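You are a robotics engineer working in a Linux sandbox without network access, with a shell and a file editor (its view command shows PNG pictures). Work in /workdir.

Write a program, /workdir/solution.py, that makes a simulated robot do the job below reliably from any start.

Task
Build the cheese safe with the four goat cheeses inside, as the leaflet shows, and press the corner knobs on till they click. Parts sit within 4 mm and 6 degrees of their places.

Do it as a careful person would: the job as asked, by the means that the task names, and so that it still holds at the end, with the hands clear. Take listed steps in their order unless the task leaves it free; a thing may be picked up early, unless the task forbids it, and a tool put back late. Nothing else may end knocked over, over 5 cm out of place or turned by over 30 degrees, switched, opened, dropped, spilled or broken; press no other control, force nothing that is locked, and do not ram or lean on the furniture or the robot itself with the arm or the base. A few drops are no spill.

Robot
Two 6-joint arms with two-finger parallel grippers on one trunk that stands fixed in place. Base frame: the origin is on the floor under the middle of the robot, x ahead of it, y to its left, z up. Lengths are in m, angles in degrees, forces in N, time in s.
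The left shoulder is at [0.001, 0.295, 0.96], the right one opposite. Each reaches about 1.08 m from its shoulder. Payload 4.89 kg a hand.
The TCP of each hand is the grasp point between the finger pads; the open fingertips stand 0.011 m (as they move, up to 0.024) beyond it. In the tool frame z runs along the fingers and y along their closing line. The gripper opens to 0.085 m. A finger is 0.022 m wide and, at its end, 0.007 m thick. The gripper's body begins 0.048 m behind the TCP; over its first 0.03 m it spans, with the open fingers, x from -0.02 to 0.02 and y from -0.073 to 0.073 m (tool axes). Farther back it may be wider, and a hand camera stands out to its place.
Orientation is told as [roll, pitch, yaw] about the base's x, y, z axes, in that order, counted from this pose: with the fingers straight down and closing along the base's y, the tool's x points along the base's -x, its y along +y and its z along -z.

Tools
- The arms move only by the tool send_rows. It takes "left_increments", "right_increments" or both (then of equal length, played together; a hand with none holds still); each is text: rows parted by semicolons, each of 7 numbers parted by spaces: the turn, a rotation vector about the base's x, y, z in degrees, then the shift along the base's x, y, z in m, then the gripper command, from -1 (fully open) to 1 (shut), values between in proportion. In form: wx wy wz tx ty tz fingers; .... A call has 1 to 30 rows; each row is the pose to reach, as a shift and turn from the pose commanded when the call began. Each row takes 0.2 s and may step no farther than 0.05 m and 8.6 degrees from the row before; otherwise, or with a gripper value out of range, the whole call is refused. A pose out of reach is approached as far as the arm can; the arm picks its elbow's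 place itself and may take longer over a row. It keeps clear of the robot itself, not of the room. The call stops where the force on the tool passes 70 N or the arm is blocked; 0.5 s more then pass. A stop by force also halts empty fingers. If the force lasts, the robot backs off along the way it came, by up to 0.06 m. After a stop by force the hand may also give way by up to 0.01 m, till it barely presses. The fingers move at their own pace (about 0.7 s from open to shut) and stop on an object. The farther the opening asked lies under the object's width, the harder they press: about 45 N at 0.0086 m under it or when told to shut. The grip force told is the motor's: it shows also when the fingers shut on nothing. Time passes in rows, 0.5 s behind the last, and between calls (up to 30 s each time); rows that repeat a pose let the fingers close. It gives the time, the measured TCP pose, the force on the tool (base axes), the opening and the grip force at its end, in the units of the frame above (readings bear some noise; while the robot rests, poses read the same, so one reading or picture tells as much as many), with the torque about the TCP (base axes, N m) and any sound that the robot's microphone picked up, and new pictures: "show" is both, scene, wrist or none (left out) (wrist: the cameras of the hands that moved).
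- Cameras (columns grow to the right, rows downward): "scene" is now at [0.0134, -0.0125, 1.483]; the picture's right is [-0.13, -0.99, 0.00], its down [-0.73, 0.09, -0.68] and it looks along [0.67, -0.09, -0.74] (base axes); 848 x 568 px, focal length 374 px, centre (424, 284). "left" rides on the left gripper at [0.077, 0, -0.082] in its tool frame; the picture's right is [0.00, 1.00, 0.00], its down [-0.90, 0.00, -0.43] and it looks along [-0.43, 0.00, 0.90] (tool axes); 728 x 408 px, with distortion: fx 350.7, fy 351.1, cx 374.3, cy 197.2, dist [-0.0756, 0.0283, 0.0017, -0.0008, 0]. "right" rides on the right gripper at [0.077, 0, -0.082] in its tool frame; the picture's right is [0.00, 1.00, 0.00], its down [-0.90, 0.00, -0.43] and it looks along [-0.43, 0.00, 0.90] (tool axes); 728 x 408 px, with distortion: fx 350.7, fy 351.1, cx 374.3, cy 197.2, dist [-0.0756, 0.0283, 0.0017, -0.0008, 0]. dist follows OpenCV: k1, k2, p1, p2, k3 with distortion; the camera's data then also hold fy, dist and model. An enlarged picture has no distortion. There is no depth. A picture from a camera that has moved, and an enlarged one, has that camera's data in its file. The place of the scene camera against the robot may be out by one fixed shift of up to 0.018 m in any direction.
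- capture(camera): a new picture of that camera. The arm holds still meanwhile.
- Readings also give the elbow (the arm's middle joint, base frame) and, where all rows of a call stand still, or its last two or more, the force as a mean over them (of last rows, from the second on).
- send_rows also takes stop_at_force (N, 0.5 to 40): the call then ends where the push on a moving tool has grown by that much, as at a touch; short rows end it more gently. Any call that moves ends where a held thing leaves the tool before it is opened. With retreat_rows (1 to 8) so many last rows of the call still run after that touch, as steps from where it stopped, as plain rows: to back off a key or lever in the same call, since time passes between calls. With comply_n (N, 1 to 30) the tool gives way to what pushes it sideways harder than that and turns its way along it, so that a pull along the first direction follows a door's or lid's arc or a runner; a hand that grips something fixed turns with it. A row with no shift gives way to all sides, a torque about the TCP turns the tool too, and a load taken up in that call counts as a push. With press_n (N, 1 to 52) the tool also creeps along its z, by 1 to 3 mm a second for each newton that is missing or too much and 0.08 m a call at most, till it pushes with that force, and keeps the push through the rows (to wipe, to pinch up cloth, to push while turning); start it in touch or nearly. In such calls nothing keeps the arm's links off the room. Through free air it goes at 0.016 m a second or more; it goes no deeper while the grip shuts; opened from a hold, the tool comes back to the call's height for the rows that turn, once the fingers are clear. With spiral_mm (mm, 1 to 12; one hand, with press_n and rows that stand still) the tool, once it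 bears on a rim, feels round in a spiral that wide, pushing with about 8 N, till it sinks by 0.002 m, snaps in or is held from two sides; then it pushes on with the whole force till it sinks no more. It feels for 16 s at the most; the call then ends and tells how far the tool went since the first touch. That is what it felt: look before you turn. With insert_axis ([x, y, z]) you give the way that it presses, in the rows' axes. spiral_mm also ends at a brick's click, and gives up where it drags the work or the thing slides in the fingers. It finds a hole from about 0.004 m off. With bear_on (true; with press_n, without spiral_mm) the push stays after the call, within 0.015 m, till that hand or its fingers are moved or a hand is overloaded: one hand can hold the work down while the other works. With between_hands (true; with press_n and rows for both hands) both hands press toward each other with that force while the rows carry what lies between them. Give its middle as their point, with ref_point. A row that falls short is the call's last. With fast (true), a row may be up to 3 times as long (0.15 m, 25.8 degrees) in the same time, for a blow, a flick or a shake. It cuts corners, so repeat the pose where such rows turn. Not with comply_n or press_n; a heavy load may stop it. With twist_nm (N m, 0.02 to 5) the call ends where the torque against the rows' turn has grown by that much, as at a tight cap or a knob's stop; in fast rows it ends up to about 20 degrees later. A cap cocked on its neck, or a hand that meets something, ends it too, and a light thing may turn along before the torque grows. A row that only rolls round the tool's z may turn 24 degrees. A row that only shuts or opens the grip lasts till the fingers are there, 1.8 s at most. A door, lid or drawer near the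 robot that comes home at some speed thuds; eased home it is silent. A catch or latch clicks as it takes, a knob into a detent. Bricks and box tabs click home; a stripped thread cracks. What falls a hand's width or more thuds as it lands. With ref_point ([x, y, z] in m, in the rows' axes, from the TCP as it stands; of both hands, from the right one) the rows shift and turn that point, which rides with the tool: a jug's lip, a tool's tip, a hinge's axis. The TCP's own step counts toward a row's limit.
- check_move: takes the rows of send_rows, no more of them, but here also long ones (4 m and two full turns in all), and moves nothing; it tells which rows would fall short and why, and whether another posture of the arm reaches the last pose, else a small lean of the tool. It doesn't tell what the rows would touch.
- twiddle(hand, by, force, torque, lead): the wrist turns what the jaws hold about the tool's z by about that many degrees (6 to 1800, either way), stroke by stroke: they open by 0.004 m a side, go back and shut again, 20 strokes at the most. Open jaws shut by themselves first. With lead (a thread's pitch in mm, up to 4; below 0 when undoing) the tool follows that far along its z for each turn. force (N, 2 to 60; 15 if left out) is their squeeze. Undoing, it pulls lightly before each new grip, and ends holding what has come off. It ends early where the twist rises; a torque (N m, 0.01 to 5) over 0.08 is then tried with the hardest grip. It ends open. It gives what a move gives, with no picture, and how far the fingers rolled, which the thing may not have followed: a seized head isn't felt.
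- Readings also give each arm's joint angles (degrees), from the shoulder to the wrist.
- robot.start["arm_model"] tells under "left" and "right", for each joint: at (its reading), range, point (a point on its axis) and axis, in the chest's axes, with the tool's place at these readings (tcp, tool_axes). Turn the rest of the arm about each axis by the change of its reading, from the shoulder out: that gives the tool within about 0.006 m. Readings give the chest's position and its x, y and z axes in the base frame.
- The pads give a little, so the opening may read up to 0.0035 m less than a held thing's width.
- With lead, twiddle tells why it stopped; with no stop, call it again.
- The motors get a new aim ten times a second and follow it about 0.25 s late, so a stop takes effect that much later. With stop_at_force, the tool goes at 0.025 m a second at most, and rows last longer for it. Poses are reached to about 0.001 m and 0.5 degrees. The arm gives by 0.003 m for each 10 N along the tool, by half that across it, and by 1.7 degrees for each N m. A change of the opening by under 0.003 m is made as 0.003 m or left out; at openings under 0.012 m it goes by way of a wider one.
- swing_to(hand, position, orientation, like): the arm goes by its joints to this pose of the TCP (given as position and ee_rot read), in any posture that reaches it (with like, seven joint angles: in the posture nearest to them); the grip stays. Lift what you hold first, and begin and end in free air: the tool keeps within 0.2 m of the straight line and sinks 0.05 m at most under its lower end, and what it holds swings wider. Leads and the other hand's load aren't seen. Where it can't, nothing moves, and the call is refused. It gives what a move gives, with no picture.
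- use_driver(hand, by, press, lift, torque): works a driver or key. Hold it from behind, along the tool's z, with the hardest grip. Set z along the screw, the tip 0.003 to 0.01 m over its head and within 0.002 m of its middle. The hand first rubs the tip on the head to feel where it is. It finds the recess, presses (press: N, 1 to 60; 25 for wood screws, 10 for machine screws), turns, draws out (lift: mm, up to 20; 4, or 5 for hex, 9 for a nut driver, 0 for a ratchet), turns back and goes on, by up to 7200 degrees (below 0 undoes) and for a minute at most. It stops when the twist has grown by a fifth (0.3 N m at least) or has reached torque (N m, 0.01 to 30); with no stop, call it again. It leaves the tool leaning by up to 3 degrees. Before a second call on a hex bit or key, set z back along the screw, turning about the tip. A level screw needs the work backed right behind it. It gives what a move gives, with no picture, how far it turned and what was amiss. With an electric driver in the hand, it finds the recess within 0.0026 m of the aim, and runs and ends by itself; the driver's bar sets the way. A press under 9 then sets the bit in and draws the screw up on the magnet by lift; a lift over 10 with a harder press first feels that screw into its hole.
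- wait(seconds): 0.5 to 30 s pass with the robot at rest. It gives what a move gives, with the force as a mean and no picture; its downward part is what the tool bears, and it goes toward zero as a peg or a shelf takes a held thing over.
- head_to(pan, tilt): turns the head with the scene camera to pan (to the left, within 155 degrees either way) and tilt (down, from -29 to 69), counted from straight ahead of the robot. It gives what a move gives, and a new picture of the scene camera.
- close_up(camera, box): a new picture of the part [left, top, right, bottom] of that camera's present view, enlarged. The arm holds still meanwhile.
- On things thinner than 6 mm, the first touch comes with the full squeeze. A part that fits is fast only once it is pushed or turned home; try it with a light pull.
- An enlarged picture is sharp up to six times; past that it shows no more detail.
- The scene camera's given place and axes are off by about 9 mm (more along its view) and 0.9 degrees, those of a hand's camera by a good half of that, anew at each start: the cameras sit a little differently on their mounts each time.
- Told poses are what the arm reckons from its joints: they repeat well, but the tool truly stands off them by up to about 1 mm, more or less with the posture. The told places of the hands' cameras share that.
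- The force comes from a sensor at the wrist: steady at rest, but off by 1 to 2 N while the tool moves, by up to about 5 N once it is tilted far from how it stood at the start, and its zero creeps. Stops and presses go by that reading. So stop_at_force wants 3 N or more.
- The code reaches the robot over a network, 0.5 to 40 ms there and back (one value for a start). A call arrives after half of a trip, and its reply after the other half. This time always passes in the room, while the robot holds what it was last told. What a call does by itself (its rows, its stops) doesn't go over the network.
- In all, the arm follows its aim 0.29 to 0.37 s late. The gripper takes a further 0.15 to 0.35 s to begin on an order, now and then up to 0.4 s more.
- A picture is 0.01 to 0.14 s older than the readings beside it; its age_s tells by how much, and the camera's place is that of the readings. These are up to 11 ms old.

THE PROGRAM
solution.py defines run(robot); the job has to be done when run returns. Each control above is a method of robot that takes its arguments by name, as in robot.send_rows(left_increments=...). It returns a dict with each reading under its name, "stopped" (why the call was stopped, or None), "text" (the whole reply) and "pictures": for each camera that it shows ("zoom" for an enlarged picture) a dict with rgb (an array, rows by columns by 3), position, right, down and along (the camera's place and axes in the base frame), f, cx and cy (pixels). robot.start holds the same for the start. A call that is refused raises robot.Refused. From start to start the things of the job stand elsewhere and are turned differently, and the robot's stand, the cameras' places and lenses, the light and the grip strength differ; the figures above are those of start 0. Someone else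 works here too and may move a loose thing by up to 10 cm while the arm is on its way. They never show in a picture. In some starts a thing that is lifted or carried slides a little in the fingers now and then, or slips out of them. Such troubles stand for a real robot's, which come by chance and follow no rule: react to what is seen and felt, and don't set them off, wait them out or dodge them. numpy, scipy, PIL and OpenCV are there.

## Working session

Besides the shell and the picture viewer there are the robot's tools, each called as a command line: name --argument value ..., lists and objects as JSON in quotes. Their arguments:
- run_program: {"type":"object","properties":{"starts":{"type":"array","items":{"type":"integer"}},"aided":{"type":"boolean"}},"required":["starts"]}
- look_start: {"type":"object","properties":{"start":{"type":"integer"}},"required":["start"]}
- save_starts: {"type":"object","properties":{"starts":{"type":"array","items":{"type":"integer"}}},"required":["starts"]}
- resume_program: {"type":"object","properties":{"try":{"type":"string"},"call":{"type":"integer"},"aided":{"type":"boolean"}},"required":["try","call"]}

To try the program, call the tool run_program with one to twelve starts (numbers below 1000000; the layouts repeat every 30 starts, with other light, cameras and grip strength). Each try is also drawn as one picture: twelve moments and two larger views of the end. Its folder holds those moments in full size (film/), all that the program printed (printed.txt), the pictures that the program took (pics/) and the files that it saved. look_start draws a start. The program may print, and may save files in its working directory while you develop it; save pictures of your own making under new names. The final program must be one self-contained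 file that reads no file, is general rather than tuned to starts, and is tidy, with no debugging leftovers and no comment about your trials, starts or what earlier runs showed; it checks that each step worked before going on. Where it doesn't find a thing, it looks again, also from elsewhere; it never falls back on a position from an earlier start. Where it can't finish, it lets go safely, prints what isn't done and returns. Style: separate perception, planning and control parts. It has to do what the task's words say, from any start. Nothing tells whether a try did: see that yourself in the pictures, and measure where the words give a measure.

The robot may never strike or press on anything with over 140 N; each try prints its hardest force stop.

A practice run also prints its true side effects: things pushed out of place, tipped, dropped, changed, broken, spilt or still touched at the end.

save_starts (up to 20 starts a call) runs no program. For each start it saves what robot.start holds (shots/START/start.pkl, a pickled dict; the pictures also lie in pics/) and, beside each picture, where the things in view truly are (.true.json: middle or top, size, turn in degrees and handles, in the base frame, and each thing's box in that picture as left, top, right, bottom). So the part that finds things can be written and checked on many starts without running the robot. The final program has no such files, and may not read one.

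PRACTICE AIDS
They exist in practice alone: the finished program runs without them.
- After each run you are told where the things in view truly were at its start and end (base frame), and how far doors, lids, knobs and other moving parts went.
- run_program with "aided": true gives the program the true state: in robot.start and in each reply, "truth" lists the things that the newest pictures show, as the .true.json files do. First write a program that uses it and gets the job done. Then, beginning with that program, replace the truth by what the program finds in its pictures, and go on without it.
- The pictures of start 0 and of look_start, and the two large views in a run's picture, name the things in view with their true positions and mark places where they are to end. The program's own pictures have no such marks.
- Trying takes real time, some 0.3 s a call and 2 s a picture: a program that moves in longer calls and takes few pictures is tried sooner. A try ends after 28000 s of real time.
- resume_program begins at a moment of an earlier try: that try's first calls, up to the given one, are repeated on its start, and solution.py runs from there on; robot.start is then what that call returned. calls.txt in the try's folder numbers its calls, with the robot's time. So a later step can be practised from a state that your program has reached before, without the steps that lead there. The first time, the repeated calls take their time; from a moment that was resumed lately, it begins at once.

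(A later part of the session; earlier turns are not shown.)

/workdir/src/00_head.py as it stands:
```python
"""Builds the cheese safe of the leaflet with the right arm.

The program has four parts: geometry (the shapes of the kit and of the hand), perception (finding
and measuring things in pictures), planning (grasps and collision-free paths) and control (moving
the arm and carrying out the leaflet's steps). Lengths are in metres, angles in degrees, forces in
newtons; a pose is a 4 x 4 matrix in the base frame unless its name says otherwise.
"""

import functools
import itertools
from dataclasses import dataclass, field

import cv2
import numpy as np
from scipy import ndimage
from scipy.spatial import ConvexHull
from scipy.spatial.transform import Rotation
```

View /workdir/start0/pics/000_scene.png

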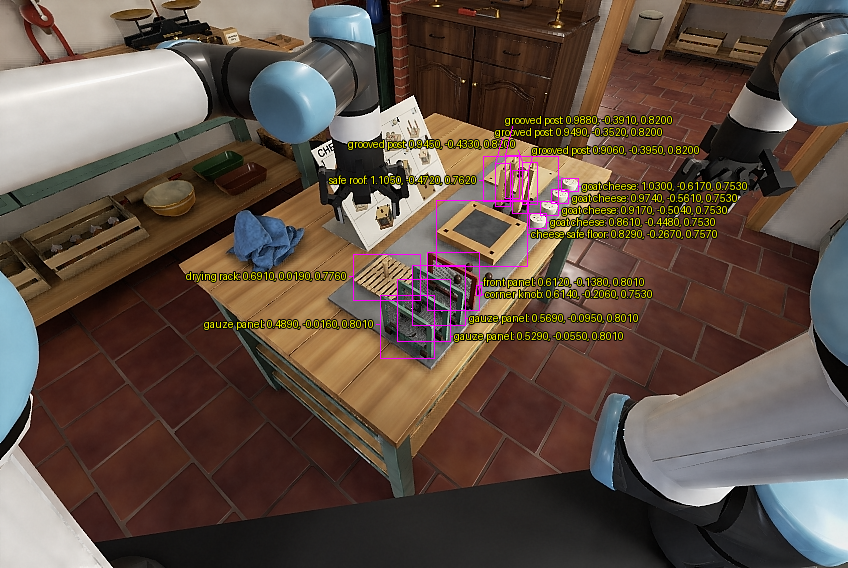

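```bash
cd /workdir; cat dev/e4.py; cat dev/mont.py; ls runs/006_start101 runs/006_start101/* | head -60; cat dev/t2.py dev/t3.py | head -120
```

```text
def run(robot):
    g=Rig(robot); K=Kinematics(robot.start,'right'); T0=time.time()
    fl=[t for t in robot.start['truth'] if t['name']=='cheese safe floor'][0]
    O=np.array([*fl['centre'][:2],0.742]); a=np.radians(fl['yaw'])
    U=np.array([np.cos(a),np.sin(a),0]);V=np.array([-np.sin(a),np.cos(a),0]);Z=np.array([0,0,1.])
    W=lambda u,v,z:O+u*U+v*V+z*Z
    known=[]
    def chk(tag,r):
        for t in r.get('truth') or []:
            if not any(k['name']==t['name'] and np.linalg.norm(np.subtract(k['centre'],t['centre']))<0.003 for k in known):
                known.append(t); d=np.array(t['centre'])-O
                if tag: print('NEW',tag,t['name'],np.array([d@U,d@V,d[2]]),t['yaw'],t['tilt'])
    def cap(n,cam='right'):
        t0=time.time(); r=robot.capture(camera=cam); g.save(n,r['pictures'][cam],r); chk(n,r)
        if n in('s0','scene'): print('capture',time.time()-t0)
    chk('',robot.start)
    g.move('left',[0.45,0.35,1.1]); g.verbose=False
    cap('scene','scene')
    g.move('right',W(-0.3,0.0,0.28),[0,15,45]); cap('s0')
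    g.move('right',W(0.0,-0.02,0.26),[0,0,45]); cap('s1')
    g.move('right',W(0.2,-0.12,0.26),[0,-10,10]); cap('s2')
    for n,p,e in [('rack',W(-0.3,0.105,0.1),[0,0,45]),('ch1',W(0.15,-0.125,0.05),[0,0,45]),('ch2',W(0.23,-0.125,0.05),[0,0,45]),('ch3',W(0.30,-0.125,0.05),[0,-20,20]),('ch4',W(0.37,-0.125,0.05),[0,-30,10]),
                  ('post',W(0.145,-0.035,0.19),[0,0,45]),('pan',W(-0.305,-0.06,0.15),[0,0,45]),('knob',W(-0.14,-0.08,0.06),[0,0,45])]:
        q=g.cmd['right'][0].copy(); 
        if not n.startswith('ch') or n=='ch1':
            q[2]=0.742+0.21; q[:2]=K.base[:2]+(q[:2]-K.base[:2])*min(1,0.86/np.linalg.norm(q[:2]-K.base[:2])); g.move('right',q,hold=0)
            q=p.copy(); q[2]=0.742+0.21; g.move('right',q,e,hold=0)
        g.move('right',p,e); cap(n)
    print('total',time.time()-T0,g.last['t'])
import sys
from PIL import Image
out=sys.argv[1]; cols=int(sys.argv[2]); sc=float(sys.argv[3]); fs=sys.argv[4:]
rot=False
if fs[0]=='rot': rot=True; fs=fs[1:]
ims=[Image.open(f).convert('RGB') for f in fs]
if rot: ims=[i.rotate(180) for i in ims]
w=int(max(i.width for i in ims)*sc);h=int(max(i.height for i in ims)*sc)
W=Image.new('RGB',(w*cols,h*((len(ims)+cols-1)//cols)))
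for k,i in enumerate(ims): W.paste(i.resize((int(i.width*sc),int(i.height*sc)),Image.LANCZOS),(w*(k%cols),h*(k//cols)))
W.save(out)
runs/006_start101/calls.txt
runs/006_start101/ch1.pkl
runs/006_start101/ch1.png
runs/006_start101/ch2.pkl
runs/006_start101/ch2.png
runs/006_start101/ch3.pkl
runs/006_start101/ch3.png
runs/006_start101/ch4.pkl
runs/006_start101/ch4.png
runs/006_start101/film.png
runs/006_start101/knob.pkl
runs/006_start101/knob.png
runs/006_start101/pan.pkl
runs/006_start101/pan.png
runs/006_start101/post.pkl
runs/006_start101/post.png
runs/006_start101/printed.txt
runs/006_start101/rack.pkl
runs/006_start101/rack.png
runs/006_start101/s0.pkl
runs/006_start101/s0.png
runs/006_start101/s1.pkl
runs/006_start101/s1.png
runs/006_start101/s2.pkl
runs/006_start101/s2.png
runs/006_start101/scene.pkl
runs/006_start101/scene.png
runs/006_start101/solution.py

runs/006_start101:
calls.txt
ch1.pkl
ch1.png
ch2.pkl
ch2.png
ch3.pkl
ch3.png
ch4.pkl
ch4.png
film
film.png
knob.pkl
knob.png
pan.pkl
pan.png
pics
post.pkl
post.png
printed.txt
rack.pkl
rack.png
s0.pkl
s0.png
s1.pkl
s1.png
s2.pkl
s2.png
scene.pkl
scene.png
solution.py
exec(''.join(open(f).read() for f in ['src/00_head.py','src/10_geom.py','src/30_view.py','dev/tools.py']))
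M,F=pickle.load(open('dev/mount0.pkl','rb'))
L=lambda r,n: View(loadpic(f'runs/{r}_start0/{n}.pkl'),M)
def post(h=0.01,g=0.004,d=0.0055,z0=0.016,z1=0.136,zt=0.157,r=0.004,rt=0.002,ch=0.003):
    zs=(z0,z1)
    return Shape([box((-h,d),(-h,d),zs),box((d,h),(-h,-g),zs),box((-h,-g),(d,h),zs),box((g,h),(g,h),zs),
      turned_solid((r,z1),(r,zt-ch),(rt,zt)),box((-.006,.006),(-.006,.006),(0,z0))])
par=dict(h=0.01,g=0.004,d=0.0055,z0=0.016,z1=0.136,zt=0.157,r=0.004,rt=0.002,ch=0.003)
P=[F@shift([u,v,0]) for u,v in [(0.145,-0.035),(0.2,-0.035),(0.145,0.025),(0.2,0.025)]]
com=[L('004','posts'),L('004','postall'),L('003','c_posts'),L('003','c_floor')]
items=[]
for i in range(4):
    vs=[L('004','posttop%d'%i)]+com
    f=fit_shape(post(**par),P[i],vs,[.003,.003,.0003,.2,.2,2]);print((inverse(F)@f.pose)[:3,3],difference(F,f.pose)[0],f.quality)
    items.append((f.pose,vs[:1]+[com[2],com[3]]))
par,Ts=tune(post,par,items,[.002,.002,.0001,.2,.2,1],steps=(0.0005,0.00025,0.0001),keys=['z1','zt','h','g','d','r','rt','ch']);print(par)
sheet([overlay(items[i][1][0],[(post(**par),Ts[i])],scale=1) for i in range(4)]+[overlay(v,[(post(**par),T) for T in Ts],scale=1) for v in com[1:3]],2,'view/m1.png')
exec(''.join(open(f).read() for f in ['src/00_head.py','src/10_geom.py','src/30_view.py','dev/tools.py']))
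M,F=pickle.load(open('dev/mount0.pkl','rb'))
L=lambda r,n: View(loadpic(f'runs/{r}_start0/{n}.pkl'),M)
def grid(im,xr,yr,res,step=0.01):
    im=im.copy()
    for x in np.arange(np.ceil(xr[0]/step)*step,xr[1],step):
        c=int(round((x-xr[0])/res)); im[::4,c%im.shape[1]]=(0,255,255); cv2.putText(im,'%d'%round(x*1000),(c+1,10),0,0.33,(255,255,0))
    for y in np.arange(np.ceil(yr[0]/step)*step,yr[1],step):
        r=im.shape[0]-1-int(round((y-yr[0])/res)); im[r,::4]=(0,255,255); cv2.putText(im,'%d'%round(y*1000),(1,r-1),0,0.33,(255,255,0))
    return im
def R(v,T,xr,yr,res): return grid(rectify(v,T,xr,yr,res),xr,yr,res)
ims=[R(L('004','rack'),F@shift([-0.3,0.105,0.011]),(-.07,.07),(-.07,.07),0.00025),
 R(L('003','c_posts'),F@shift([0.34,0.05,0.008]),(-.105,.105),(-.105,.105),0.000375),
 R(L('004','front'),F@shift([-0.2465,-0.062,0])@turn([0,0,90])@turn([90,0,0]),(-.04,.08),(-.01,.13),0.00025),
 R(L('003','c_knobs'),F@shift([-0.3585,-0.062,0])@turn([0,0,90])@turn([90,0,0]),(-.06,.08),(-.01,.13),0.00025),
 R(L('004','postall'),F@shift([0.2,0.0,0.016]),(-.08,.04),(-.06,.06),0.00022),
 R(L('004','pan'),F@shift([-0.305,-0.062,0.012]),(-.07,.07),(-.07,.07),0.00025)]
sheet(ims,3,'view/m1.png')
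```

```bash
cd /workdir; python dev/mont.py view/m1.png 3 0.85 runs/006_start101/s{0,1,2}.png runs/006_start103/s{0,1,2}.png runs/006_start105/s{0,1,2}.png; python dev/mont.py view/m2.png 3 0.7 runs/006_start10{1,2,3,4,5,6}/scene.png; cat runs/007_start0/calls.txt | head -30; python - <<'E'
import json
for t in json.load(open('shots/0/pics/000_scene.true.json')) if True else []: print(t)
E
```

```text
1 2.3 s send_rows
2 2.3 s capture
3 2.4 s close_up
4 6.9 s send_rows
5 6.9 s capture
6 8.6 s send_rows
7 10.1 s send_rows
8 12.9 s send_rows
9 13.0 s capture
10 14.5 s send_rows
11 15.8 s send_rows
12 17.1 s send_rows
13 17.1 s capture
14 19.9 s send_rows
15 19.9 s capture
16 21.4 s send_rows
17 22.7 s send_rows
18 24.3 s send_rows
19 25.9 s send_rows
20 29.0 s send_rows
21 29.0 s capture
22 30.5 s send_rows
23 31.8 s send_rows
24 33.1 s send_rows
25 36.2 s send_rows
26 36.2 s capture
27 37.7 s send_rows
28 39.0 s send_rows
29 42.1 s send_rows
30 42.1 s capture
time_s
things
```

View /workdir/view/m1.png

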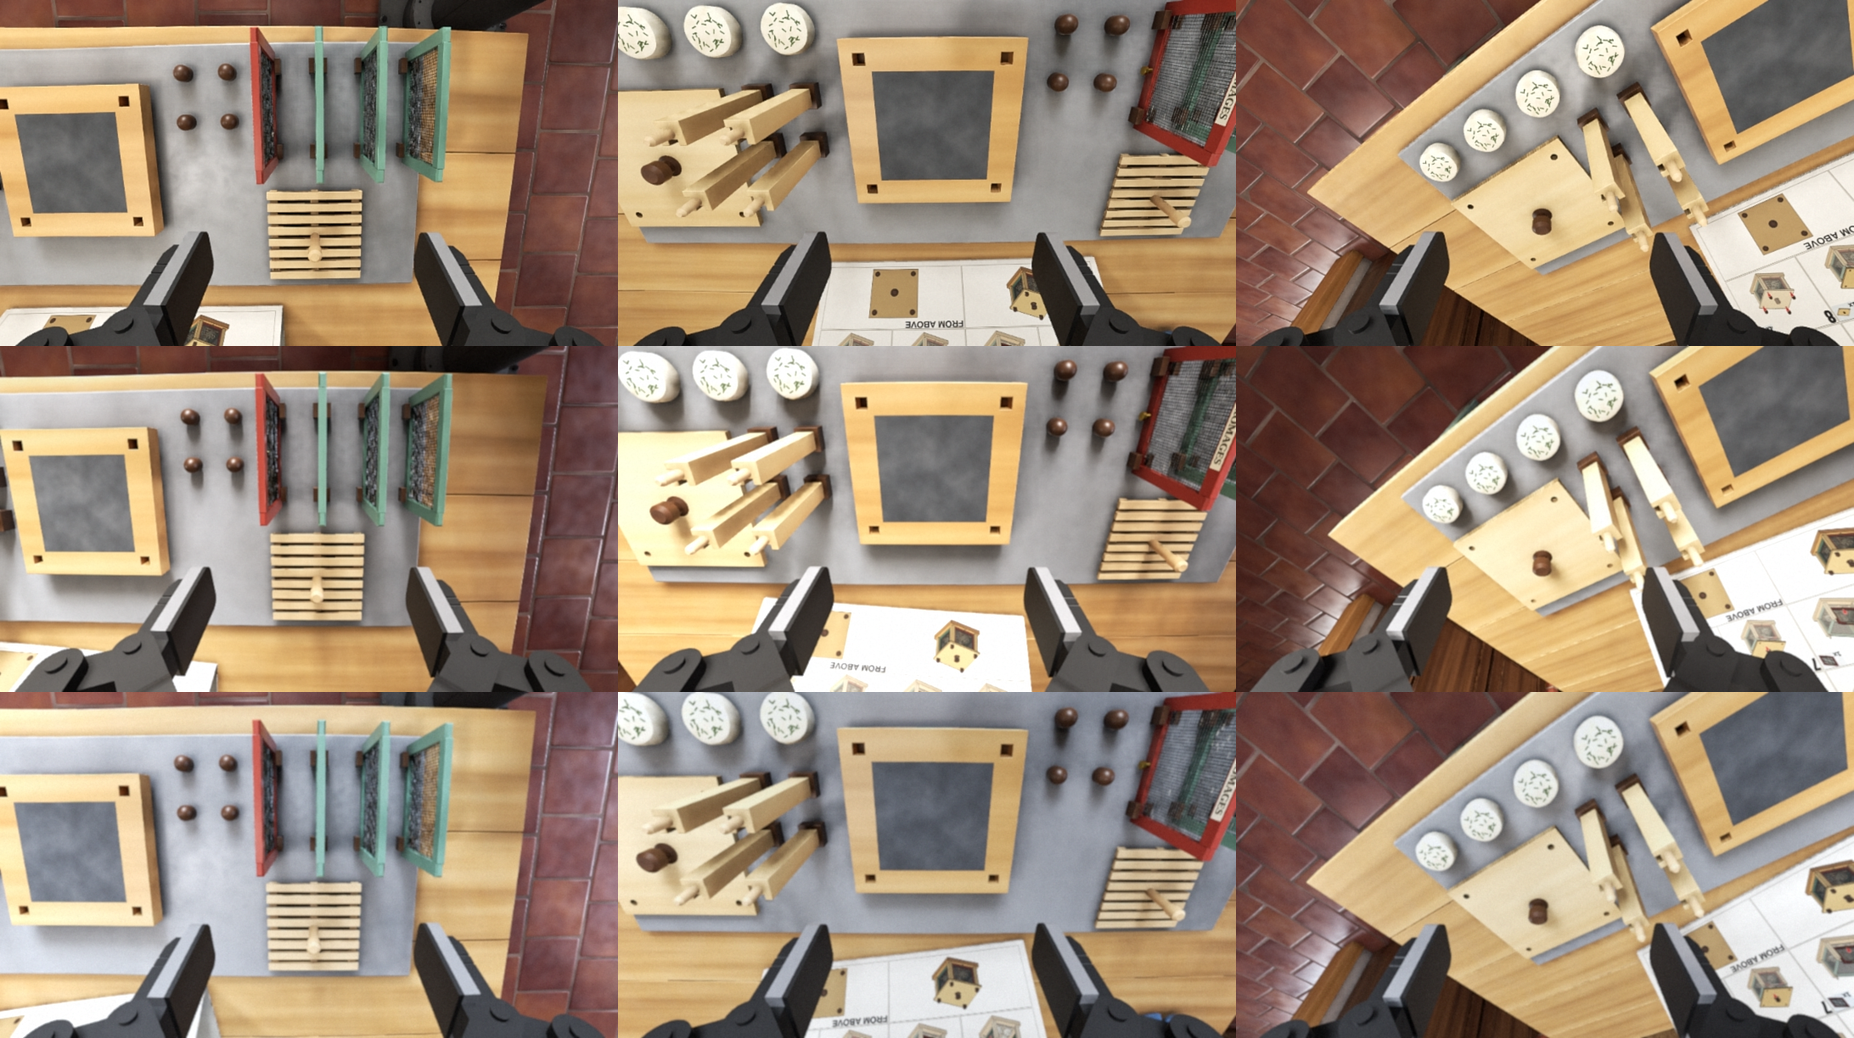

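View /workdir/view/m2.png

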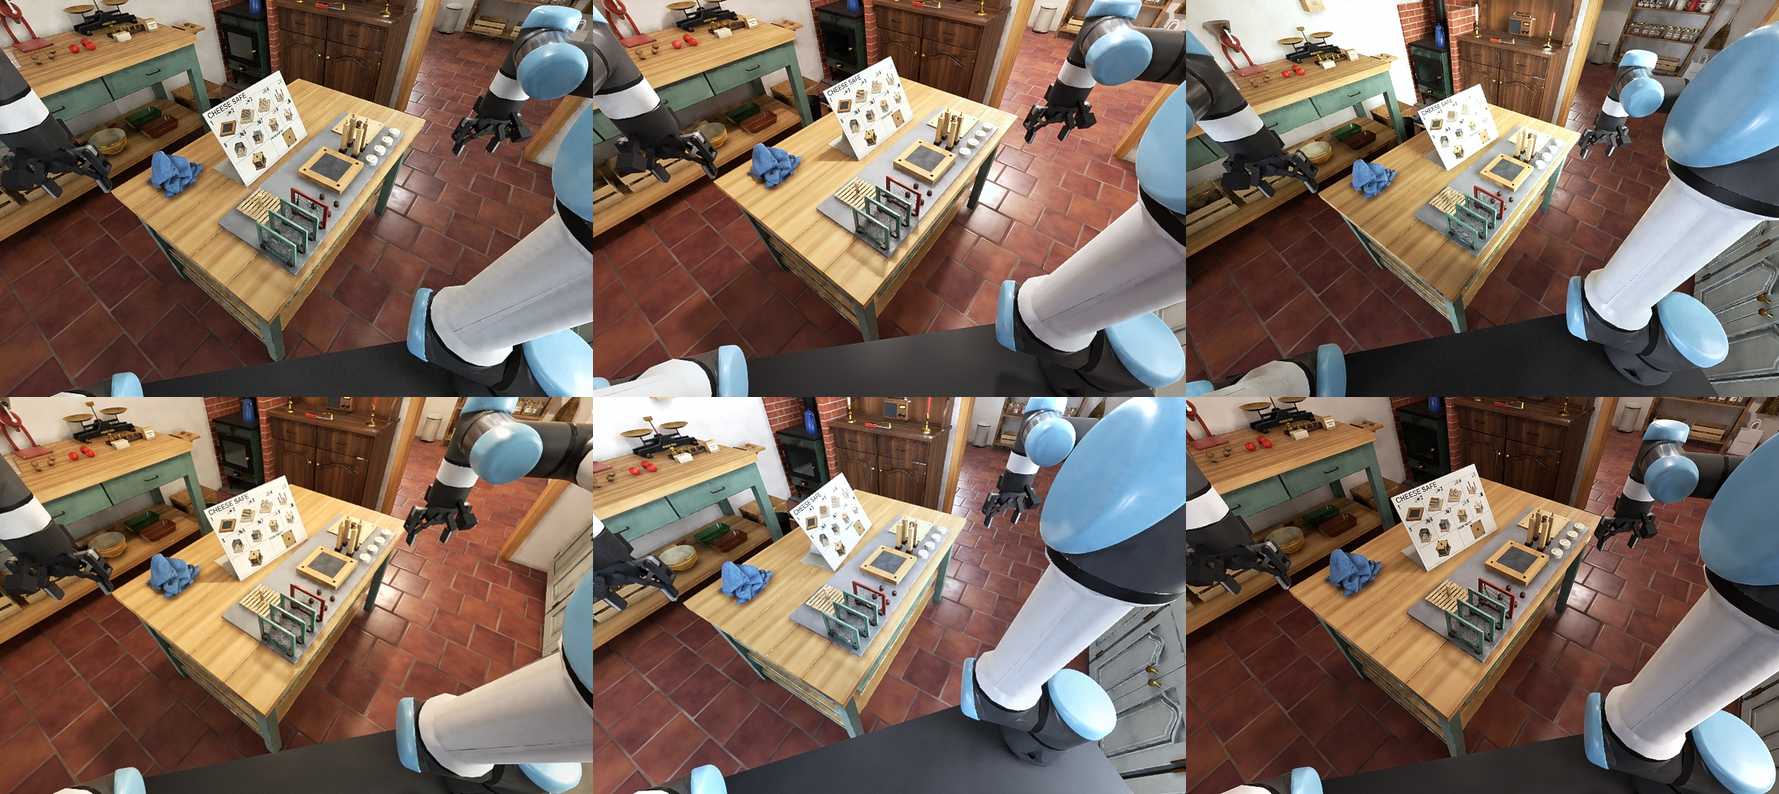

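```bash
cd /workdir; python - <<'E'
import json
d=json.load(open('shots/0/pics/000_scene.true.json'))
for t in d['things']: print(t)
E
ls runs/004_start0/leaf*; python dev/mont.py view/m1.png 2 1.3 rot runs/004_start0/leaf{0,1,2,3}.png 2>/dev/null; tail -30 runs/007_start0/printed.txt | cut -c1-260
```

```text
{'name': 'cheese safe floor', 'centre': [0.829, -0.267, 0.757], 'size': [0.19, 0.19, 0.03], 'yaw': -45.0, 'tilt': 0, 'foot_top_z': [0.742, 0.772], 'box': [436, 200, 527, 266]}
{'name': 'drying rack', 'centre': [0.691, 0.019, 0.776], 'size': [0.124, 0.124, 0.069], 'yaw': -45.0, 'tilt': 0, 'foot_top_z': [0.742, 0.811], 'box': [353, 254, 420, 300]}
{'name': 'goat cheese', 'centre': [0.861, -0.448, 0.753], 'size': [0.05, 0.05, 0.022], 'yaw': -45.0, 'tilt': 0, 'foot_top_z': [0.742, 0.764], 'box': [529, 213, 546, 228]}
{'name': 'goat cheese', 'centre': [0.917, -0.504, 0.753], 'size': [0.05, 0.05, 0.022], 'yaw': -45.0, 'tilt': 0, 'foot_top_z': [0.742, 0.764], 'box': [540, 201, 558, 215]}
{'name': 'goat cheese', 'centre': [0.974, -0.561, 0.753], 'size': [0.05, 0.05, 0.022], 'yaw': -45.0, 'tilt': 0, 'foot_top_z': [0.742, 0.764], 'box': [551, 189, 568, 203]}
{'name': 'goat cheese', 'centre': [1.03, -0.617, 0.753], 'size': [0.05, 0.05, 0.022], 'yaw': -45.0, 'tilt': 0, 'foot_top_z': [0.742, 0.764], 'box': [561, 178, 578, 191]}
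{'name': 'grooved post', 'centre': [0.906, -0.395, 0.82], 'size': [0.02, 0.02, 0.157], 'yaw': -45.0, 'tilt': 0, 'foot_top_z': [0.742, 0.899], 'box': [512, 170, 528, 213]}
{'name': 'grooved post', 'centre': [0.945, -0.433, 0.82], 'size': [0.02, 0.02, 0.157], 'yaw': -45.0, 'tilt': 0, 'foot_top_z': [0.742, 0.899], 'box': [522, 162, 537, 204]}
{'name': 'grooved post', 'centre': [0.949, -0.352, 0.82], 'size': [0.02, 0.02, 0.157], 'yaw': -45.0, 'tilt': 0, 'foot_top_z': [0.742, 0.899], 'box': [495, 163, 510, 206]}
{'name': 'grooved post', 'centre': [0.988, -0.391, 0.82], 'size': [0.02, 0.02, 0.157], 'yaw': -45.0, 'tilt': 0, 'foot_top_z': [0.742, 0.899], 'box': [505, 155, 519, 198]}
{'name': 'gauze panel', 'centre': [0.489, -0.016, 0.801], 'size': [0.139, 0.007, 0.117], 'yaw': 45.0, 'tilt': 0, 'foot_top_z': [0.742, 0.859], 'box': [380, 295, 434, 358]}
{'name': 'gauze panel', 'centre': [0.529, -0.055, 0.801], 'size': [0.139, 0.007, 0.117], 'yaw': 45.0, 'tilt': 0, 'foot_top_z': [0.742, 0.859], 'box': [397, 279, 450, 341]}
{'name': 'gauze panel', 'centre': [0.569, -0.095, 0.801], 'size': [0.139, 0.007, 0.117], 'yaw': 45.0, 'tilt': 0, 'foot_top_z': [0.742, 0.859], 'box': [412, 265, 465, 325]}
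{'name': 'front panel', 'centre': [0.612, -0.138, 0.801], 'size': [0.139, 0.017, 0.117], 'yaw': 45.0, 'tilt': 0, 'foot_top_z': [0.742, 0.859], 'box': [427, 252, 479, 310]}
{'name': 'safe roof', 'centre': [1.105, -0.472, 0.762], 'size': [0.19, 0.19, 0.04], 'yaw': -45.0, 'tilt': 0, 'foot_top_z': [0.742, 0.782], 'box': [483, 156, 558, 201]}
{'name': 'corner knob', 'centre': [0.614, -0.206, 0.753], 'size': [0.02, 0.02, 0.023], 'yaw': -45.0, 'tilt': 0, 'foot_top_z': [0.742, 0.765], 'box': [476, 285, 481, 295]}
runs/004_start0/leaf0.pkl
runs/004_start0/leaf0.png
runs/004_start0/leaf1.pkl
runs/004_start0/leaf1.png
runs/004_start0/leaf2.pkl
runs/004_start0/leaf2.png
runs/004_start0/leaf3.pkl
runs/004_start0/leaf3.png
runs/004_start0/leaf4.pkl
runs/004_start0/leaf4.png
runs/004_start0/leaf5.pkl
runs/004_start0/leaf5.png
runs/004_start0/leaf6.pkl
runs/004_start0/leaf6.png
runs/004_start0/leaf7.pkl
runs/004_start0/leaf7.png
runs/004_start0/leaf8.pkl
runs/004_start0/leaf8.png
runs/004_start0/leaf9.pkl
runs/004_start0/leaf9.png
    T grooved post [0.075 0.157 0.018] 135.0 106 [0.02, 0.02, 0.157]
    T grooved post [ 0.1994 -0.0354  0.078 ] -45.0 0 [0.02, 0.02, 0.157]
    T grooved post [-0.075  0.075  0.089] -135.0 0 [0.02, 0.02, 0.157]
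    T grooved post [0.2001 0.0247 0.078 ] -45.0 0 [0.02, 0.02, 0.157]
to post 8/3.9 e [ 0.7 -0.3 -0.7] [ 0.1  0.1 -0.3] F [0.2, 0.9, 0.5] M [-0.11, 0.06, -0.02] w 0.0359 0.0 el 41.7  
 3/1.5 e [ 0.6 -0.3 -0.4] [ 0.   0.  -0.4] F [-0.4, 0.8, 0.9] M [-0.08, -0.03, 0.0] w 0.0359 0.1 el 46.2  
grip 6/1.3 e [ 0.6 -0.3 -0.4] [ 0.   0.  -0.4] F [0.0, 0.8, 1.3] M [-0.07, 0.03, 0.0] w 0.02 44.2 el 46.2  
lift 7/1.3 e [ 0.7 -0.6 -0.3] [ 0.   0.  -0.4] F [0.2, 0.8, -0.1] M [-0.1, 0.03, -0.02] w 0.02 44.4 el 44.0  
carry 14/2.7 e [ 0.3 -0.3  0.3] [-0.1 -0.1 -0.4] F [-0.5, 1.0, -0.1] M [-0.14, -0.06, -0.01] w 0.02 45.1 el 92.2  
insert 10/2.0 e [ 0.8 -0.1  0.4] [-0.  -0.4 -0.4] F [1.9, 0.6, 0.9] M [-0.03, -0.23, 0.01] w 0.02 45.1 el 93.9  
[ 0.8445 -0.1328 -2.6465]
open 5/1.3 e [ 0.5 -0.1 -0.8] [ 0.1  0.1 -0.3] F [-0.2, 0.7, -0.2] M [-0.1, -0.03, 0.0] w 0.0359 0.0 el 93.5  
 3/1.1 e [ 0.5 -0.2 -0.8] [ 0.1  0.  -0.3] F [-0.2, 0.4, -0.5] M [-0.05, -0.04, -0.01] w 0.0359 0.0 el 89.7  
    T grooved post [0.075 0.157 0.018] 135.0 106 [0.02, 0.02, 0.157]
    T grooved post [-0.0757 -0.0757  0.089 ] -45.0 0 [0.02, 0.02, 0.157]
    T grooved post [-0.075  0.075  0.089] -135.0 0 [0.02, 0.02, 0.157]
    T grooved post [0.2001 0.0247 0.078 ] -45.0 0 [0.02, 0.02, 0.157]
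to post 6/2.5 e [-0.  -0.4 -0.5] [ 0.1  0.1 -0.5] F [0.4, 1.1, -0.3] M [-0.15, 0.03, -0.02] w 0.0363 0.0 el 24.4  
 4/1.5 e [ 0.4 -0.4 -0.1] [ 0.   0.  -0.5] F [-0.4, 0.8, 0.8] M [-0.08, -0.03, 0.0] w 0.0359 0.1 el 30.8  
grip 6/1.3 e [ 0.4 -0.4 -0. ] [ 0.   0.  -0.5] F [-0.3, 0.6, 1.3] M [-0.09, -0.01, 0.0] w 0.02 44.8 el 30.7  
lift 8/1.3 e [ 0.4 -0.5 -0.5] [ 0.   0.  -0.5] F [0.3, 0.6, -0.8] M [-0.09, 0.02, -0.03] w 0.02 44.5 el 27.9  
carry 18/3.9 e [ 0.  -0.2  0.1] [ 0.1 -0.  -0.3] F [-0.3, -0.2, -1.0] M [0.07, -0.06, 0.01] w 0.02 44.6 el 78.5  
insert 11/2.0 e [ 1.3 -0.4 -0. ] [ 0.1 -0.3 -0.4] F [2.0, 0.6, 0.4] M [-0.02, -0.2, 0.0] w 0.02 44.6 el 80.0  
[ 1.3201 -0.3668 -3.0452]
open 5/1.3 e [ 0.3 -0.3 -0.1] [ 0.2  0.2 -0.4] F [0.4, 0.5, -0.6] M [-0.05, 0.03, 0.02] w 0.0359 0.0 el 79.7  
 3/1.1 e [ 0.6 -0.1 -0.4] [ 0.1  0.1 -0.4] F [-0.3, 0.6, -1.1] M [-0.05, -0.07, -0.02] w 0.0359 0.0 el 75.8  
    T grooved post [0.075 0.157 0.018] 135.0 106 [0.02, 0.02, 0.157]
    T grooved post [-0.0757 -0.0757  0.089 ] -45.0 0 [0.02, 0.02, 0.157]
    T grooved post [-0.075  0.075  0.089] -135.0 0 [0.02, 0.02, 0.157]
    T grooved post [ 0.0742 -0.0757  0.089 ] 45.0 0 [0.02, 0.02, 0.157]
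```

View /workdir/view/m1.png

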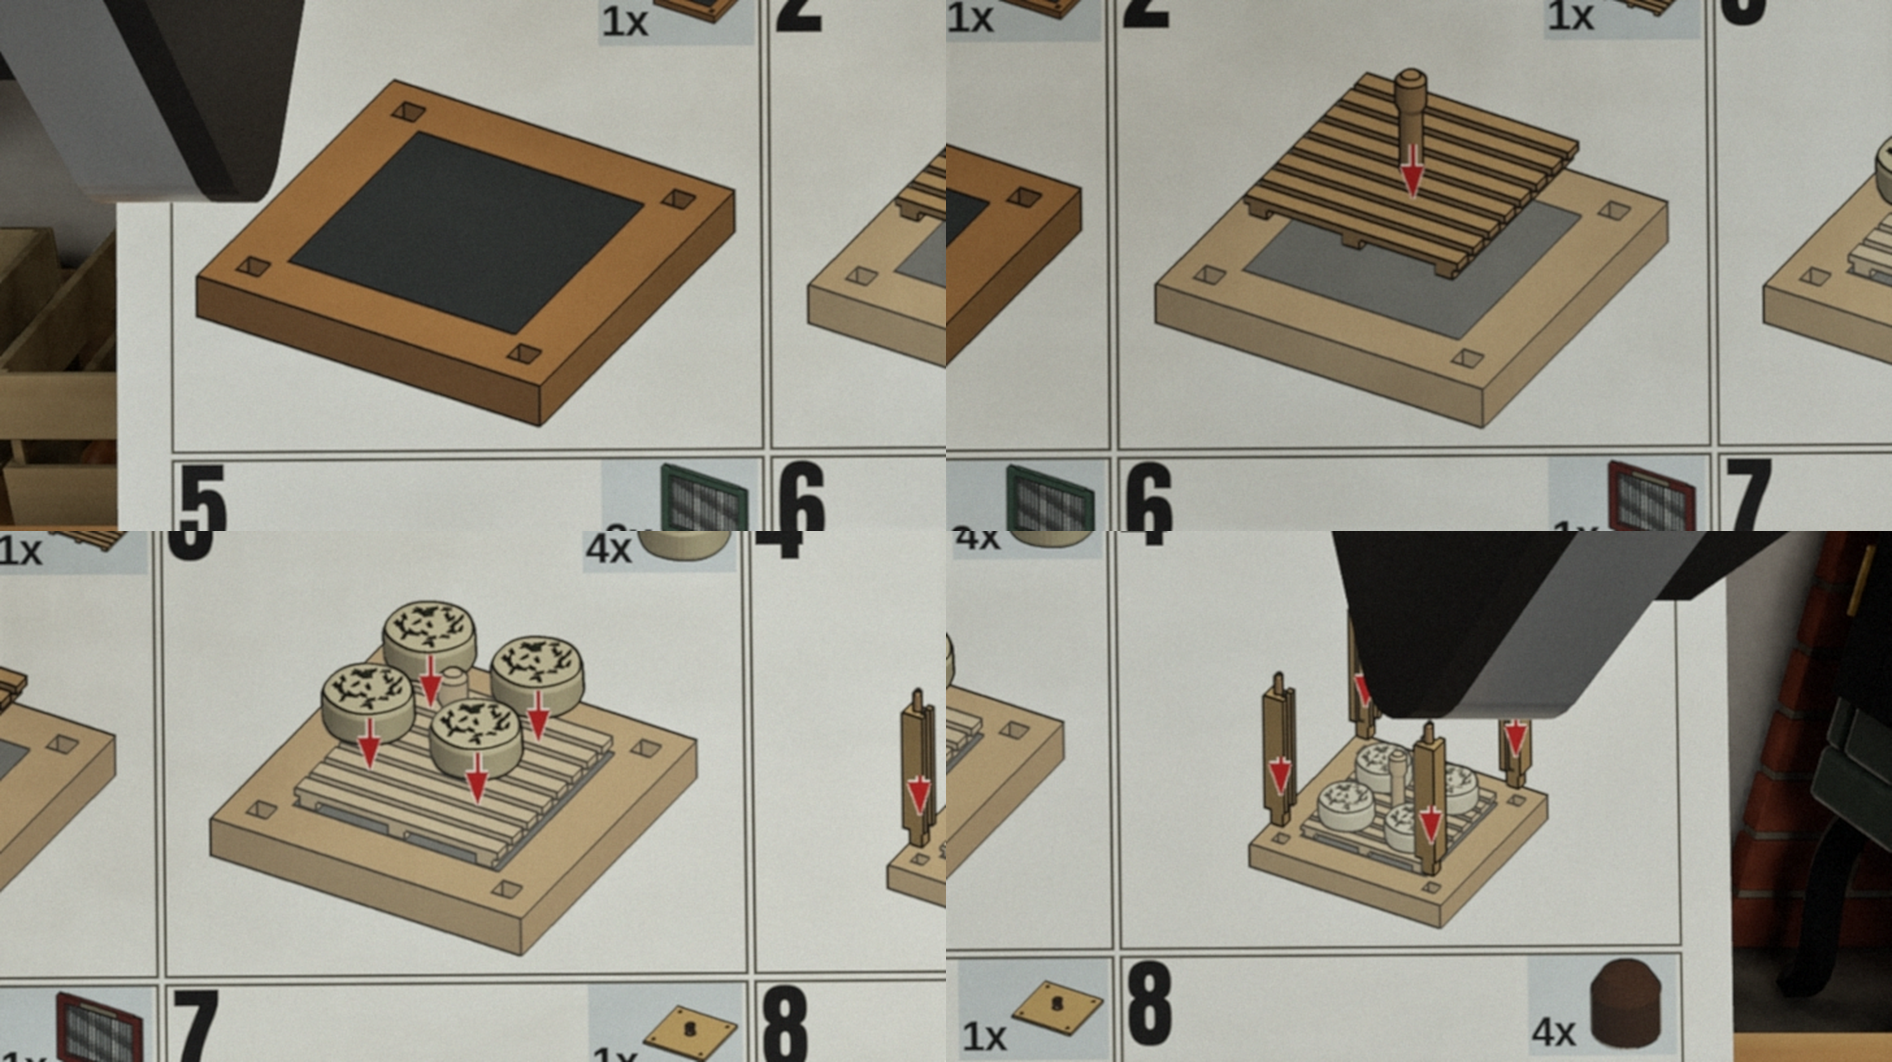

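```bash
cd /workdir; cat dev/t4.py | head -40; python dev/mont.py view/m1.png 2 1.2 runs/007_start0/roofknob.png runs/007_start0/chside.png runs/007_start0/grip.png runs/004_start0/front.png runs/007_start0/post0_held.png runs/007_start0/post1_heldz.png; python - <<'E'
import pickle
s=pickle.load(open('shots/0/start.pkl','rb'))
print(s.keys()); print(s['arm_model']['right']); print({k:v for k,v in s['pictures']['right'].items() if k!='rgb'})
print({k:v for k,v in s['pictures']['scene'].items() if k!='rgb'})
E
```

```text
exec(''.join(open(f).read() for f in ['src/00_head.py','src/10_geom.py','src/30_view.py','dev/tools.py']))
M,F=pickle.load(open('dev/mount0.pkl','rb'))
L=lambda r,n: View(loadpic(f'runs/{r}_start0/{n}.pkl'),M)
ims=[]
def rack(h=0.062,w=0.011,z0=0.007,z1=0.011,r=0.006,R=0.0072,za=0.05,zb=0.057,zc=0.066,rt=0.0045):
    ys=np.linspace(-h+w/2,h-w/2,8)
    return Shape([box((-h,h),(y-w/2,y+w/2),(z0,z1)) for y in ys]+[turned_solid((r,z1),(r,za)),turned_solid((r,za),(R,zb),(R,zc),(rt,0.069))])
def panel(h=0.0695,t=0.0035,s=0.0555,rail=0.012,H=0.117,c=0.0015,cz=0.003):
    st=lambda k: Solid([[k*x,y*(t-i*c),z] for z,i in((0,1),(cz,0),(H-cz,0),(H,1)) for x in (s,h-i*c) for y in(-1,1)])
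    return Shape([box((-s,s),(-t,t),(0,rail)),box((-s,s),(-t,t),(H-rail,H)),st(1),st(-1)])
def roof(t=0.008,rh=0.0045,rb=0.014,zb=0.01,rn=0.008,z1=0.02,R=0.011,z2=0.024,z3=0.037,rt=0.008):
    return Shape([box((-.095,.095),(-.095,.095),(0,t)),turned_solid((rb,t),(rb,zb)),turned_solid((rn,zb),(rn,z1)),turned_solid((rn,z1),(R,z2),(R,z3),(rt,0.04))],[circle(rh,t,(a*.075,b*.075),16) for a in(1,-1) for b in(1,-1)])
def knob(r=0.01,z=0.014,H=0.023,r0=0.01):
    return Shape([turned_solid((r0,0),*[(r*np.cos(a),z+(H-z)*np.sin(a)) for a in np.radians([0,18,36,54,72,85])])])
def cheese(r=0.025,r0=0.023,r1=0.023,z0=0.005,z1=0.017,H=0.022):
    return Shape([turned_solid((r0,0),(r,z0),(r,z1),(r1,H))])
import inspect
def dflt(fn): return {k:p.default for k,p in inspect.signature(fn).parameters.items()}
def go(fn,items,spread,keys=None,show=2):
    its=[]
    for T,vs in items:
        f=fit_shape(fn(),T,vs,spread); its.append((f.pose,vs))
    par,Ts=tune(fn,dflt(fn),its,spread,steps=(0.0006,0.0003,0.00015),keys=keys); print(fn.__name__,par)
    for T,(_,vs) in zip(Ts,its): print('   ',(inverse(F)@T)[:3,3],difference(F,T)[0],fit_shape(fn(**par),T,vs,spread).quality)
    for v in its[0][1][:show]: ims.append(overlay(v,[(fn(**par),T) for T in Ts],scale=1))
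S=[.003,.003,.0002,0,0,2]
go(rack,[(F@shift([-0.3,0.105,0]),[L('004','rack'),L('004','pan_c1'),L('003','c_floor'),L('003','c_panels')])],S)
go(panel,[(F@shift([-0.306,-0.062,0])@turn([0,0,90]),[L('004','pan_c0'),L('004','pan_c1'),L('004','pan'),L('003','c_knobs')]),(F@shift([-0.25,-0.062,0])@turn([0,0,90]),[L('004','front'),L('004','rack'),L('004','pan'),L('003','c_knobs')])],[.003,.003,.0002,.3,0,2])
go(roof,[(F@shift([0.34,0.05,0]),[L('004','postall'),L('004','posts'),L('003','c_posts'),L('004','posttop1')])],S)
go(knob,[(F@shift([u,v,0]),[L('004','knobs'),L('004','front'),L('003','c_knobs'),L('003','c_floor')]) for u in(-.14,-.195) for v in(-.108,-.048)],[.003,.003,.0002,0,0,0])
sheet(ims,2,'view/m1.png')
dict_keys(['stopped', 'text', 't', 'left_position', 'left_ee_rot', 'left_ft_force', 'left_moment', 'left_gripper_width', 'left_gripper_force', 'left_joint angles', 'left_elbow', 'right_position', 'right_ee_rot', 'right_ft_force', 'right_moment', 'right_gripper_width', 'right_gripper_force', 'right_joint angles', 'right_elbow', 'chest position', 'chest axes', 'head pan, tilt', 'pictures', 'arm_model'])
{'at': [-32.64, -12.3, 0.0, 109.77, 97.51, 89.99, -32.63], 'range': [[-170.0, 170.0], [-95.0, 112.0], [0.0, 0.0], [2.0, 164.0], [-66.0, 273.0], [-170.0, 170.0], [-175.0, 175.0]], 'point': [[0.06, -0.42, 0.0], [0.1344, -0.3038, 0.0], [0.1344, -0.3038, 0.0], [-0.0125, -0.3653, 0.4152], [0.3148, -0.5749, 0.3643], [0.3833, -0.468, 0.3643], [0.4676, -0.5219, 0.2644]], 'axis': [[0.0, 0.0, 1.0], [0.5393, 0.8421, 0.0], [0.0, 0.0, 0.0], [0.5393, 0.8421, 0.0], [-0.5393, -0.8421, 0.0], [-0.8421, 0.5393, -0.0008], [0.0007, -0.0003, -1.0]], 'slides': [False, False, False, False, False, False, False], 'tcp': [0.4677, -0.522, 0.1223], 'tool_axes': [[-1.0, 0.0001, -0.0007], [0.0001, 1.0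, -0.0003], [0.0007, -0.0003, -1.0]]}
{'position': array([ 0.3896, -0.5218,  1.1637]), 'right': array([ 1.2e-03,  1.0e+00, -3.0e-04]), 'down': array([ 0.9031, -0.001 ,  0.4295]), 'along': array([ 4.295e-01, -8.000e-04, -9.031e-01]), 'f': 350.7, 'cx': 374.3, 'cy': 197.2, 'fy': 351.1, 'dist': array([-0.0756,  0.0283,  0.0017, -0.0008,  0.    ]), 'model': 'radial', 'age_s': 0.094}
{'position': array([ 0.0134, -0.0125,  1.483 ]), 'right': array([-0.1256, -0.9921,  0.    ]), 'down': array([-0.7301,  0.0924, -0.677 ]), 'along': array([ 0.6717, -0.085 , -0.736 ]), 'f': 373.5, 'cx': 424.0, 'cy': 284.0, 'age_s': 0.094}
```

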